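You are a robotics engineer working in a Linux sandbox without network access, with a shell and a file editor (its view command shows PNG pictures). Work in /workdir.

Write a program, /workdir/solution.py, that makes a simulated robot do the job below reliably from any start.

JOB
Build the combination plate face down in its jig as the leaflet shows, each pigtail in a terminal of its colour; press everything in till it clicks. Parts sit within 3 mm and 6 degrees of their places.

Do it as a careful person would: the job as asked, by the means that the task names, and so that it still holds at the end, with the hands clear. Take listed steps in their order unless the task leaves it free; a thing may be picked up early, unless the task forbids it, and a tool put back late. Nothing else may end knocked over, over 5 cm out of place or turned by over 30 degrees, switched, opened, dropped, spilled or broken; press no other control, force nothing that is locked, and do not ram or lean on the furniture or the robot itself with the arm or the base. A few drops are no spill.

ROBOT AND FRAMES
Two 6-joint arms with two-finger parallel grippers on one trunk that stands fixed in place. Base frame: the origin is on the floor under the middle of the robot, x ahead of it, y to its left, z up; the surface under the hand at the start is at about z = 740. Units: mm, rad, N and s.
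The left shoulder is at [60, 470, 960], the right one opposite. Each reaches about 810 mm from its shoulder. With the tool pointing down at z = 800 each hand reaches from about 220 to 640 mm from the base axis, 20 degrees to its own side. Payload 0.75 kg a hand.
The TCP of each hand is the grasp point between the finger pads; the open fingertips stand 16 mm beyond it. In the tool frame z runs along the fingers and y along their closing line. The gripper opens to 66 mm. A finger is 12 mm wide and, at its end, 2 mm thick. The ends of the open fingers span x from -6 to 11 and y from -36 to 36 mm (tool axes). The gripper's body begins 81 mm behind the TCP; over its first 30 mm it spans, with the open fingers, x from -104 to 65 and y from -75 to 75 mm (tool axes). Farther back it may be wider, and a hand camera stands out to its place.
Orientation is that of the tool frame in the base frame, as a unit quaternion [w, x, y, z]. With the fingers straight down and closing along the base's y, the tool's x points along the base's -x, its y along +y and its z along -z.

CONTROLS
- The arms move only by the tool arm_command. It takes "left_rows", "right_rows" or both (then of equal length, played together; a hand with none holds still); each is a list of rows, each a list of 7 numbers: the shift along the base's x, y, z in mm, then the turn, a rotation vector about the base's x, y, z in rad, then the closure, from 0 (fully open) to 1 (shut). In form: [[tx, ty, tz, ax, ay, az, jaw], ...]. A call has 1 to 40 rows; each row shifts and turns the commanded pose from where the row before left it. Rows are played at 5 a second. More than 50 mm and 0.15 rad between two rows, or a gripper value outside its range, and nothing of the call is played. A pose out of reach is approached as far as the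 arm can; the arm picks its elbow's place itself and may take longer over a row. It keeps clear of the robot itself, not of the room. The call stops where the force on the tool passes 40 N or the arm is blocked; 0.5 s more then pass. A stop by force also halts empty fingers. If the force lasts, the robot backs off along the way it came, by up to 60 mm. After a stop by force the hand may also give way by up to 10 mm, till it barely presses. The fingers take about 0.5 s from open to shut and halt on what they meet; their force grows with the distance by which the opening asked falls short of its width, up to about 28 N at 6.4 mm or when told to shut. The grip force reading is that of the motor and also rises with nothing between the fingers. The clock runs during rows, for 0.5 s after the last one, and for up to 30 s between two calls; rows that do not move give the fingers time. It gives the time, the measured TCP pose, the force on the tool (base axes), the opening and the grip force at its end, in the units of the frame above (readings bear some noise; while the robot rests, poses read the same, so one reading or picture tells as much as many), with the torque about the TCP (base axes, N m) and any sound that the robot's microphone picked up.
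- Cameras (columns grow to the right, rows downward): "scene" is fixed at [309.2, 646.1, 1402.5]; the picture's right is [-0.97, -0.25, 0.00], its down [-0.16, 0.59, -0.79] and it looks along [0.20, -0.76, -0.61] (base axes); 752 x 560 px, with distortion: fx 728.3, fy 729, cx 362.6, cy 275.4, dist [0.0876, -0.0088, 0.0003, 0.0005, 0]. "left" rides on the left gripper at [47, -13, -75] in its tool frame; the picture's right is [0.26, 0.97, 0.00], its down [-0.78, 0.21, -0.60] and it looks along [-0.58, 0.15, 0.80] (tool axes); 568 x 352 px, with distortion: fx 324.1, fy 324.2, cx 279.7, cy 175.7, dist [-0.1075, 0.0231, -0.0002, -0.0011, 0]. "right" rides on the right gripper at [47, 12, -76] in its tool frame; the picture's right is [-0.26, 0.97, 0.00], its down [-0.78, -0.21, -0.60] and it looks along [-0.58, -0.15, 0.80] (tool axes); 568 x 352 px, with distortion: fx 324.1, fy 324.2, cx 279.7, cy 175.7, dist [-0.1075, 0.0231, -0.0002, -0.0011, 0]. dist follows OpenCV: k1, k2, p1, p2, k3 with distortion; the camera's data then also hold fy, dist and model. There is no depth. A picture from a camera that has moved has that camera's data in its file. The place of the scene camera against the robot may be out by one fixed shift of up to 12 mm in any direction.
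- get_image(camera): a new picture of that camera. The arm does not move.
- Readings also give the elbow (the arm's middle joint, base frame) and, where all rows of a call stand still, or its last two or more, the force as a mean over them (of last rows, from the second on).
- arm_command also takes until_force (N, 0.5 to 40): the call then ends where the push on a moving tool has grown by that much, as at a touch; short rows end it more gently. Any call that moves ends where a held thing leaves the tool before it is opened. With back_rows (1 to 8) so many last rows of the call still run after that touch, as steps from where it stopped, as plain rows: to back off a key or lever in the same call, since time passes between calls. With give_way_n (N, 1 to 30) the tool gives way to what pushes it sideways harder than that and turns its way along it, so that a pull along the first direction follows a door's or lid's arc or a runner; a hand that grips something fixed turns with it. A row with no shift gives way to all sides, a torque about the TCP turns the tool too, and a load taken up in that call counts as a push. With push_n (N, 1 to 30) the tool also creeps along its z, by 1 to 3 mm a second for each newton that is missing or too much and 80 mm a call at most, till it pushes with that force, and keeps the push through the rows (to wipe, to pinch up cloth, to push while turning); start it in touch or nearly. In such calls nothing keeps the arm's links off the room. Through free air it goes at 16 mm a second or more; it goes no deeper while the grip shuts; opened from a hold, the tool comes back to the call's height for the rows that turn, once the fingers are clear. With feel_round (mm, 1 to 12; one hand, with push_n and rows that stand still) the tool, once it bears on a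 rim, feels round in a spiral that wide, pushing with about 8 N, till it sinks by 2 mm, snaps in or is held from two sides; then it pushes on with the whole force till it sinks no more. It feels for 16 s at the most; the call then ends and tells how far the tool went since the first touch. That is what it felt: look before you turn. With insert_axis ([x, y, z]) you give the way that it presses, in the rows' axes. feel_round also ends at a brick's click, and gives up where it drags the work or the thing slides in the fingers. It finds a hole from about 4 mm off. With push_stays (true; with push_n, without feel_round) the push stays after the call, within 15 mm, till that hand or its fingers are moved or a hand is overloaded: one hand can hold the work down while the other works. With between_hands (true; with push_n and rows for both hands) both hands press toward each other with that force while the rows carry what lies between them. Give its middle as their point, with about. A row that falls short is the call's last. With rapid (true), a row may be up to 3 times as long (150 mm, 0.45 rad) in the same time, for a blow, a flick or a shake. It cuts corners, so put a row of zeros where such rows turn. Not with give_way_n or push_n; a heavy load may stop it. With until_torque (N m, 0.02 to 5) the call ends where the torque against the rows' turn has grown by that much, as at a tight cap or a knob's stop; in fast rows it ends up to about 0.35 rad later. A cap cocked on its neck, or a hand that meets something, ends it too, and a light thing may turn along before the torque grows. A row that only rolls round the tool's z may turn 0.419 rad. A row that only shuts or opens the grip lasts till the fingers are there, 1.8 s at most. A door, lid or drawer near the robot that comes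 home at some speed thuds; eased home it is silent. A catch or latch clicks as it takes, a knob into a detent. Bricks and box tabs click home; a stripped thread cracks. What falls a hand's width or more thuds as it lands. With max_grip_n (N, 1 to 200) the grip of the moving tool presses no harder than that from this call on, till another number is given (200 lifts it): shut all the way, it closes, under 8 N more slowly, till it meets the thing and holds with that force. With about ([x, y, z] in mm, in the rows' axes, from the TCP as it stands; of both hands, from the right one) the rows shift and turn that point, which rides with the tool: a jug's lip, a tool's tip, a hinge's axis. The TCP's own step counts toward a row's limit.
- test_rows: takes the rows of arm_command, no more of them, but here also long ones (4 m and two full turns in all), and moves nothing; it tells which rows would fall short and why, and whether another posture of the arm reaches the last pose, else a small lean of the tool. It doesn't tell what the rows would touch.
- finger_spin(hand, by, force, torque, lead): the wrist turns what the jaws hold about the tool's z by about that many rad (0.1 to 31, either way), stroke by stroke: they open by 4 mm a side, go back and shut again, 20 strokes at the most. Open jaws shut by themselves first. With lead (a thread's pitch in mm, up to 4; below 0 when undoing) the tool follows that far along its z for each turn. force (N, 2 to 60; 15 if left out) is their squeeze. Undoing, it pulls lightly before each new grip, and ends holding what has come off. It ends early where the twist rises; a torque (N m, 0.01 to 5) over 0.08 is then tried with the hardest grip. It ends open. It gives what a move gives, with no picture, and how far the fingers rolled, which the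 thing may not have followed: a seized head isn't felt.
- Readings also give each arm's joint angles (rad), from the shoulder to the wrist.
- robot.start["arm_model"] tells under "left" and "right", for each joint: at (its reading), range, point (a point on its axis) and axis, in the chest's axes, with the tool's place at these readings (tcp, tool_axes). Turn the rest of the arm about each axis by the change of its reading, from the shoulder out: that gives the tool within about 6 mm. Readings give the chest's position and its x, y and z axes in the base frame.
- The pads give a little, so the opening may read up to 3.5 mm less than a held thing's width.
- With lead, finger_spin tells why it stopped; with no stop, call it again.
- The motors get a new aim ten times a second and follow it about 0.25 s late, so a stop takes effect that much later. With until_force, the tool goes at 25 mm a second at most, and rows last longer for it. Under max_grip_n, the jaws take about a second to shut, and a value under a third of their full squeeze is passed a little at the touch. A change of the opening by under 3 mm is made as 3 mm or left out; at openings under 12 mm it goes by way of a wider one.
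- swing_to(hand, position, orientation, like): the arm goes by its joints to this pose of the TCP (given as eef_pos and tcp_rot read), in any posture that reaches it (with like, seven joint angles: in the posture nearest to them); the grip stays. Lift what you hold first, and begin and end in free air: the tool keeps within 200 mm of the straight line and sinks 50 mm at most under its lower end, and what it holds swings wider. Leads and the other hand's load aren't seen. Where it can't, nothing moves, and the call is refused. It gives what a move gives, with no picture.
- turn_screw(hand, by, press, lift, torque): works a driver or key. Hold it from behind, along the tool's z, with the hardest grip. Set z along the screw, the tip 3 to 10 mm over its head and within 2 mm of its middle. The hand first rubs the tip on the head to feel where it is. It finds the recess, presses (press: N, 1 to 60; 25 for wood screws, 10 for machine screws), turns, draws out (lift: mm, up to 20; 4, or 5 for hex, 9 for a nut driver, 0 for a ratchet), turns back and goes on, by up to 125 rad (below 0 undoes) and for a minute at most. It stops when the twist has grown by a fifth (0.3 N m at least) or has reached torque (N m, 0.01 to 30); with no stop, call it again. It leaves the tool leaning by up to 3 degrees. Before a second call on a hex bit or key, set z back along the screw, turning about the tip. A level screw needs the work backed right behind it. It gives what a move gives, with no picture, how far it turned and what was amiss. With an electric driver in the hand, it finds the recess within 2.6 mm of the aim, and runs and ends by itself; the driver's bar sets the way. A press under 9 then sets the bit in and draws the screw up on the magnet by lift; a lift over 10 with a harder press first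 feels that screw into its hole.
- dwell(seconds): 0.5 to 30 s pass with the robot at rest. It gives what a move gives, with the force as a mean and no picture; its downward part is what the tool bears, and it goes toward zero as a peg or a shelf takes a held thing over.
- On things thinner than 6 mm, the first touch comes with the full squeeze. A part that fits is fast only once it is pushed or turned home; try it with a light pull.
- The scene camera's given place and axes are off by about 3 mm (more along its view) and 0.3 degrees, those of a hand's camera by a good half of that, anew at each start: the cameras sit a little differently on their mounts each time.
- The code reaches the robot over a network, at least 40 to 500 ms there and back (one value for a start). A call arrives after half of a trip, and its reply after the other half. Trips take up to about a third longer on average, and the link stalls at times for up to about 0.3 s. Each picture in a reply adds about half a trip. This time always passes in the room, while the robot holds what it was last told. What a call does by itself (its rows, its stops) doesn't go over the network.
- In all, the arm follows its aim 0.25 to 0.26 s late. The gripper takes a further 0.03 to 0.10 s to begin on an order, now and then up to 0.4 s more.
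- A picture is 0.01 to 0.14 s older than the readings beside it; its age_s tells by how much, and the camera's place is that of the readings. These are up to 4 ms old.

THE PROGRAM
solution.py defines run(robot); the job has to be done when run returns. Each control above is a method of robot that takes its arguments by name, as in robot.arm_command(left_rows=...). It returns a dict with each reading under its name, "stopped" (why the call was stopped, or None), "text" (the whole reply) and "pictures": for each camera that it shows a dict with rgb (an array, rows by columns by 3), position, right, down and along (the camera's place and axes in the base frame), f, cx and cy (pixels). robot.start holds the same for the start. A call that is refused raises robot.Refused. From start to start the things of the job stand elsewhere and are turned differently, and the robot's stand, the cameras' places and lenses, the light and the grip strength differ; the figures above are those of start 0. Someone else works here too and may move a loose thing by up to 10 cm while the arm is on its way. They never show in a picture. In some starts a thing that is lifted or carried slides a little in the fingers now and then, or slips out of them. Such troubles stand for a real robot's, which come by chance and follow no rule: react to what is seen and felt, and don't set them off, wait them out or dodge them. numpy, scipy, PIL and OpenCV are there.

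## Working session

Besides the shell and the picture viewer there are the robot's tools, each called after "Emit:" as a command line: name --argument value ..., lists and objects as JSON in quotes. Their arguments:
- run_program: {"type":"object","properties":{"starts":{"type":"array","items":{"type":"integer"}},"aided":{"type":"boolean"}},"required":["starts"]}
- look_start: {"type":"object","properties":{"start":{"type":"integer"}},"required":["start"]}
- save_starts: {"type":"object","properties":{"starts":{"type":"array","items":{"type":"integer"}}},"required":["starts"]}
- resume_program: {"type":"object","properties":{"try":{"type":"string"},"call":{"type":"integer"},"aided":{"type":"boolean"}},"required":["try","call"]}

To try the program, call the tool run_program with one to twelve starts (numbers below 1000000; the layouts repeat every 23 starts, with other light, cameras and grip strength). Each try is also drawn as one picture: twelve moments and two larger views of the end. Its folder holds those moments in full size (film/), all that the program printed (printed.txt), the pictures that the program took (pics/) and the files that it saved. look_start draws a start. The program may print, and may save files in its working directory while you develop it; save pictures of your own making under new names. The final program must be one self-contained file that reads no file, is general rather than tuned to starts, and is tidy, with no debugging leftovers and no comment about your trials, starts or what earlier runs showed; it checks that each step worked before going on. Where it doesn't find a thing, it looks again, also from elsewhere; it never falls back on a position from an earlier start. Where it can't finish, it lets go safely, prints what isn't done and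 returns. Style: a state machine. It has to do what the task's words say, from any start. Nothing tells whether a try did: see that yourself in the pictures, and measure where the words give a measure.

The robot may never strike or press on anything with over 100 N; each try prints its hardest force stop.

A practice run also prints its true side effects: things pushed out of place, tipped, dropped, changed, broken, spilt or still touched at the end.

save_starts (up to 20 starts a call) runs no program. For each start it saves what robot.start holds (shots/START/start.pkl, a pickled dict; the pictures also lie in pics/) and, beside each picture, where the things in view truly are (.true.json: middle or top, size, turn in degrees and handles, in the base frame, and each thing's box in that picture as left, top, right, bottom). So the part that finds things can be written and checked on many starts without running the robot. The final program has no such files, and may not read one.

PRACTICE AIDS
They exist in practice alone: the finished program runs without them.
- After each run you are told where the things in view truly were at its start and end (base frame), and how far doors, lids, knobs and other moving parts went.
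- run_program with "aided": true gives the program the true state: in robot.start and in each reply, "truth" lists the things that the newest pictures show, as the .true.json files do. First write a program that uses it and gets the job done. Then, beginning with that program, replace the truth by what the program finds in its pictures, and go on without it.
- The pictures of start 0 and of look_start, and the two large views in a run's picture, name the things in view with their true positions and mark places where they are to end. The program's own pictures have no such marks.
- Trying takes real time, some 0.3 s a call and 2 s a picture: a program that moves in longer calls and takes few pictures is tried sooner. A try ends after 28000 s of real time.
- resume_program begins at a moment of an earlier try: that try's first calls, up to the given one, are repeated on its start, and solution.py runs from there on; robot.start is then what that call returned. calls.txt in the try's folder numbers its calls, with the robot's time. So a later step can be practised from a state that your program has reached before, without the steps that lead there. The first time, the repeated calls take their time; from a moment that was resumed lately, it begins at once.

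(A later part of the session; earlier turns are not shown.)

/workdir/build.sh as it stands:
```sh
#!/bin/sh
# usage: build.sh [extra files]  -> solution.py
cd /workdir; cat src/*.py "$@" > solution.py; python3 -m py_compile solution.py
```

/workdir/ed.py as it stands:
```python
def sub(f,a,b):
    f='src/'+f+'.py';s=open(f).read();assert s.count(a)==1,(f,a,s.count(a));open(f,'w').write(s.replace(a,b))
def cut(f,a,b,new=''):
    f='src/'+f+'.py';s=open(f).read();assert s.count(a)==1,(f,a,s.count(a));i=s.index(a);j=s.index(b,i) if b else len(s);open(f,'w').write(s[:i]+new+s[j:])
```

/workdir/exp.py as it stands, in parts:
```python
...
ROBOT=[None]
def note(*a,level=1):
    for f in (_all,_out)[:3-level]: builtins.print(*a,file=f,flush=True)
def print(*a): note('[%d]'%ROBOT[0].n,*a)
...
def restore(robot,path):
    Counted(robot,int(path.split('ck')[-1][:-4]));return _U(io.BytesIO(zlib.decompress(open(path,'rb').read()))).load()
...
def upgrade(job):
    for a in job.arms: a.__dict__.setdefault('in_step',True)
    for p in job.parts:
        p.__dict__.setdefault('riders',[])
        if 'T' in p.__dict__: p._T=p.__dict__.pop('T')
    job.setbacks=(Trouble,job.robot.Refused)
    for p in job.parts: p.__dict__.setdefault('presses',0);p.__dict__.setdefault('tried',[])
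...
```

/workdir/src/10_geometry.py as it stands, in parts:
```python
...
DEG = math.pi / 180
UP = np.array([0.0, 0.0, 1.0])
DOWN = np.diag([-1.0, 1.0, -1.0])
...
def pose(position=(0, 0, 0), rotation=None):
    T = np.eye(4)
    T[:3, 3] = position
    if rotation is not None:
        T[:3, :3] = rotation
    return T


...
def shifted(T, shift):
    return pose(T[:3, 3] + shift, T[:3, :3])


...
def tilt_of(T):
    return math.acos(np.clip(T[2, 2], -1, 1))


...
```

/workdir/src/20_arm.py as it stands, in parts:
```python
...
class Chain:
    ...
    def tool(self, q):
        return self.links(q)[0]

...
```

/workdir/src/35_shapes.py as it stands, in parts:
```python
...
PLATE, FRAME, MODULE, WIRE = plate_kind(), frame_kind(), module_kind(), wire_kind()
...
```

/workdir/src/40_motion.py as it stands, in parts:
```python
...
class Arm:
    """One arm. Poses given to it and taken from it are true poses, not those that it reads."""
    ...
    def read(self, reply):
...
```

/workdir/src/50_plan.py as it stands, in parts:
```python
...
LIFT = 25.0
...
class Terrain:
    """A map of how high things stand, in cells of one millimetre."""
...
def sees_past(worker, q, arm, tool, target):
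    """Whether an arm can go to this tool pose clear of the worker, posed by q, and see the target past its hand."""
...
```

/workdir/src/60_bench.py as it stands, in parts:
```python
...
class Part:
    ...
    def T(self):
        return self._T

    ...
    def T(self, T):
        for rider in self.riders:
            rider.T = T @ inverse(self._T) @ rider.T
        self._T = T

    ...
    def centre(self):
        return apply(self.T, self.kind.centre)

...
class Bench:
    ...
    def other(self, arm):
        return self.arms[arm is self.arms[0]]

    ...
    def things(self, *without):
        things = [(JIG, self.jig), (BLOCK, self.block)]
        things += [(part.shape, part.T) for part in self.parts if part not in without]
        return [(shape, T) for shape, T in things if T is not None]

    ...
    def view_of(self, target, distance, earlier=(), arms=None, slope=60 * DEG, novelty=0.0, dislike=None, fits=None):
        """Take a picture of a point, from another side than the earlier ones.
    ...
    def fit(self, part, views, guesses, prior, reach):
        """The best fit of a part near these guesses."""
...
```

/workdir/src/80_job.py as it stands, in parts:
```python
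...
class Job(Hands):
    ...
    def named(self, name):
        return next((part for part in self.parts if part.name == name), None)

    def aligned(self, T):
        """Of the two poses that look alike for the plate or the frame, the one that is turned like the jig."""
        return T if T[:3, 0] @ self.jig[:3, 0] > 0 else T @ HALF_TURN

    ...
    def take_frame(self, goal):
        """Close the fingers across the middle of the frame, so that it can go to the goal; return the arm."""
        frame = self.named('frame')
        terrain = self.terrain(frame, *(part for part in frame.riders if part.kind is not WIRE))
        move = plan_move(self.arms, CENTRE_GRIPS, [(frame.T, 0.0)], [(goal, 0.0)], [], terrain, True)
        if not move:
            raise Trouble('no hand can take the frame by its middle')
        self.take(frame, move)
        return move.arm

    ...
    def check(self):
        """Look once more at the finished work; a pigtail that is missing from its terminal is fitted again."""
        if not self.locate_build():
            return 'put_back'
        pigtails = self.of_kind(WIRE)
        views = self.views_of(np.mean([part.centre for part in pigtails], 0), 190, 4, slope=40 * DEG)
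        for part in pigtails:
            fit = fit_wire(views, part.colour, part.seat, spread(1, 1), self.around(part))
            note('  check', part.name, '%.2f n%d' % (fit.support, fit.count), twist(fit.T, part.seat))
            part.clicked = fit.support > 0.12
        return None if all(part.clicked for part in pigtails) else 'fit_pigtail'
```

```bash
cd /workdir && grep -E "truth 1278" runs/058*/all.txt | awk '{printf "%s %s; ",$4,$5}'; echo; python3 - <<'EOF'
import glob,re,numpy as np
v=[]
for f in glob.glob('/workdir/runs/04[79]*/out.txt')+glob.glob('/workdir/runs/05[02]*/out.txt'):
    for m in re.findall(r'check \w+ pigtail (\S+) n\d+ \[([^\]]*)\]',open(f).read()):
        x=[float(a) for a in m[1].replace('|','').split()];v.append((float(m[0]),np.hypot(x[3],x[4]),x[2]))
v=np.array(v);print(len(v),'tilt',np.sort(v[:,1])[-8:].round(1),'z',np.percentile(v[:,2],[0,50,100]),'support',np.sort(v[:,0])[:5])
EOF
cat > solution.py <<'EOF'
def run(robot):
    pass
EOF
```

```text
white face; black module; white socket; cream switch; grey bell; blue pigtail; green pigtail; red pigtail; black pigtail; brown pigtail; 
189 tilt [1.1 1.1 1.1 1.3 1.4 1.4 1.5 2. ] z [-0.7  0.1  1.4] support [0.39 0.39 0.4  0.42 0.42]
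```

Emit:
resume_program --try "052_start109" --call 1261 --aided true

```text
start 109: the program ran to its end; ended at 2401 s after 0 calls; force stops 0; side effects: none; picture: runs/059_start109/film.png
truly, at the start (base frame, mm): white face plate middle [401.0, 130.0, 754.0], turned -162.0 degrees; black module frame middle [550.0, 228.0, 758.0], turned -103.0 degrees; white socket module middle [365.0, -18.0, 751.0], turned 97.0 degrees; cream switch module middle [584.0, -332.0, 751.0], turned -6.0 degrees; grey bell push module middle [352.0, -316.0, 751.0], turned 107.0 degrees; blue pigtail middle [548.0, -168.0, 788.0], turned -90.0 degrees; green pigtail middle [549.0, -200.0, 788.0], turned -90.0 degrees; red pigtail middle [511.0, -167.0, 788.0], turned -90.0 degrees; black pigtail middle [548.0, -232.0, 788.0], turned -90.0 degrees; brown pigtail middle [511.0, -199.0, 788.0], turned -90.0 degrees; yellow pigtail middle [547.0, -264.0, 788.0], turned -90.0 degrees; white pigtail middle [512.0, -232.0, 788.0], turned -90.0 degrees; third blue terminal lever middle [443.0, -364.0, 776.0], turned to 60.0 degrees (shut 0.0, open 60.0); third orange terminal lever middle [460.0, -356.0, 776.0], turned to 60.0 degrees (shut 0.0, open 60.0); second blue terminal lever middle [451.0, -382.0, 776.0], turned to 60.0 degrees (shut 0.0, open 60.0); second orange terminal lever middle [469.0, -374.0, 776.0], turned to 60.0 degrees (shut 0.0, open 60.0)
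truly, at the end (base frame, mm): white face plate middle [489.0, -30.0, 762.0], turned 90.0 degrees; black module frame middle [489.0, -30.0, 768.0], turned -90.0 degrees; white socket module middle [489.0, -6.0, 775.0], turned -90.0 degrees; cream switch module middle [489.0, -30.0, 775.0], turned -90.0 degrees; grey bell push module middle [489.0, -55.0, 776.0], turned -90.0 degrees; blue pigtail middle [502.0, -6.0, 819.0], turned -131.0 degrees; green pigtail middle [489.0, -6.0, 819.0], turned -54.0 degrees; red pigtail middle [476.0, -6.0, 819.0], turned -87.0 degrees; black pigtail middle [499.0, -30.0, 819.0], turned 95.0 degrees; brown pigtail middle [479.0, -30.0, 819.0], turned -112.0 degrees; yellow pigtail middle [500.0, -55.0, 819.0], turned -22.0 degrees; white pigtail middle [512.0, -232.0, 788.0], turned -90.0 degrees; combination plate leaflet middle [730.0, 72.0, 873.0], turned -90.0 degrees; third orange terminal lever middle [460.0, -356.0, 776.0], turned to 60.0 degrees (shut 0.0, open 60.0); third blue terminal lever middle [443.0, -364.0, 776.0], turned to 60.0 degrees (shut 0.0, open 60.0); second orange terminal lever middle [469.0, -374.0, 776.0], turned to 60.0 degrees (shut 0.0, open 60.0)
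truly, parts that move: third blue terminal lever turns from 0 (shut) to 60 (open) degrees: 60 at the start, 60 to 60 on the way, 60 at the end; third orange terminal lever turns from 0 (shut) to 60 (open) degrees: 60 at the start, 60 to 60 on the way, 60 at the end; second blue terminal lever turns from 0 (shut) to 60 (open) degrees: 60 at the start, 60 to 60 on the way, 60 at the end; second orange terminal lever turns from 0 (shut) to 60 (open) degrees: 60 at the start, 60 to 60 on the way, 60 at the end; first blue terminal lever turns from 0 (shut) to 60 (open) degrees: 60 at the start, 60 to 60 on the way, 60 at the end; first orange terminal lever turns from 0 (shut) to 60 (open) degrees: 60 at the start, 60 to 60 on the way, 60 at the end
```

```bash
cd /workdir && cp final_051.py solution.py
```

```text
(no output)
```

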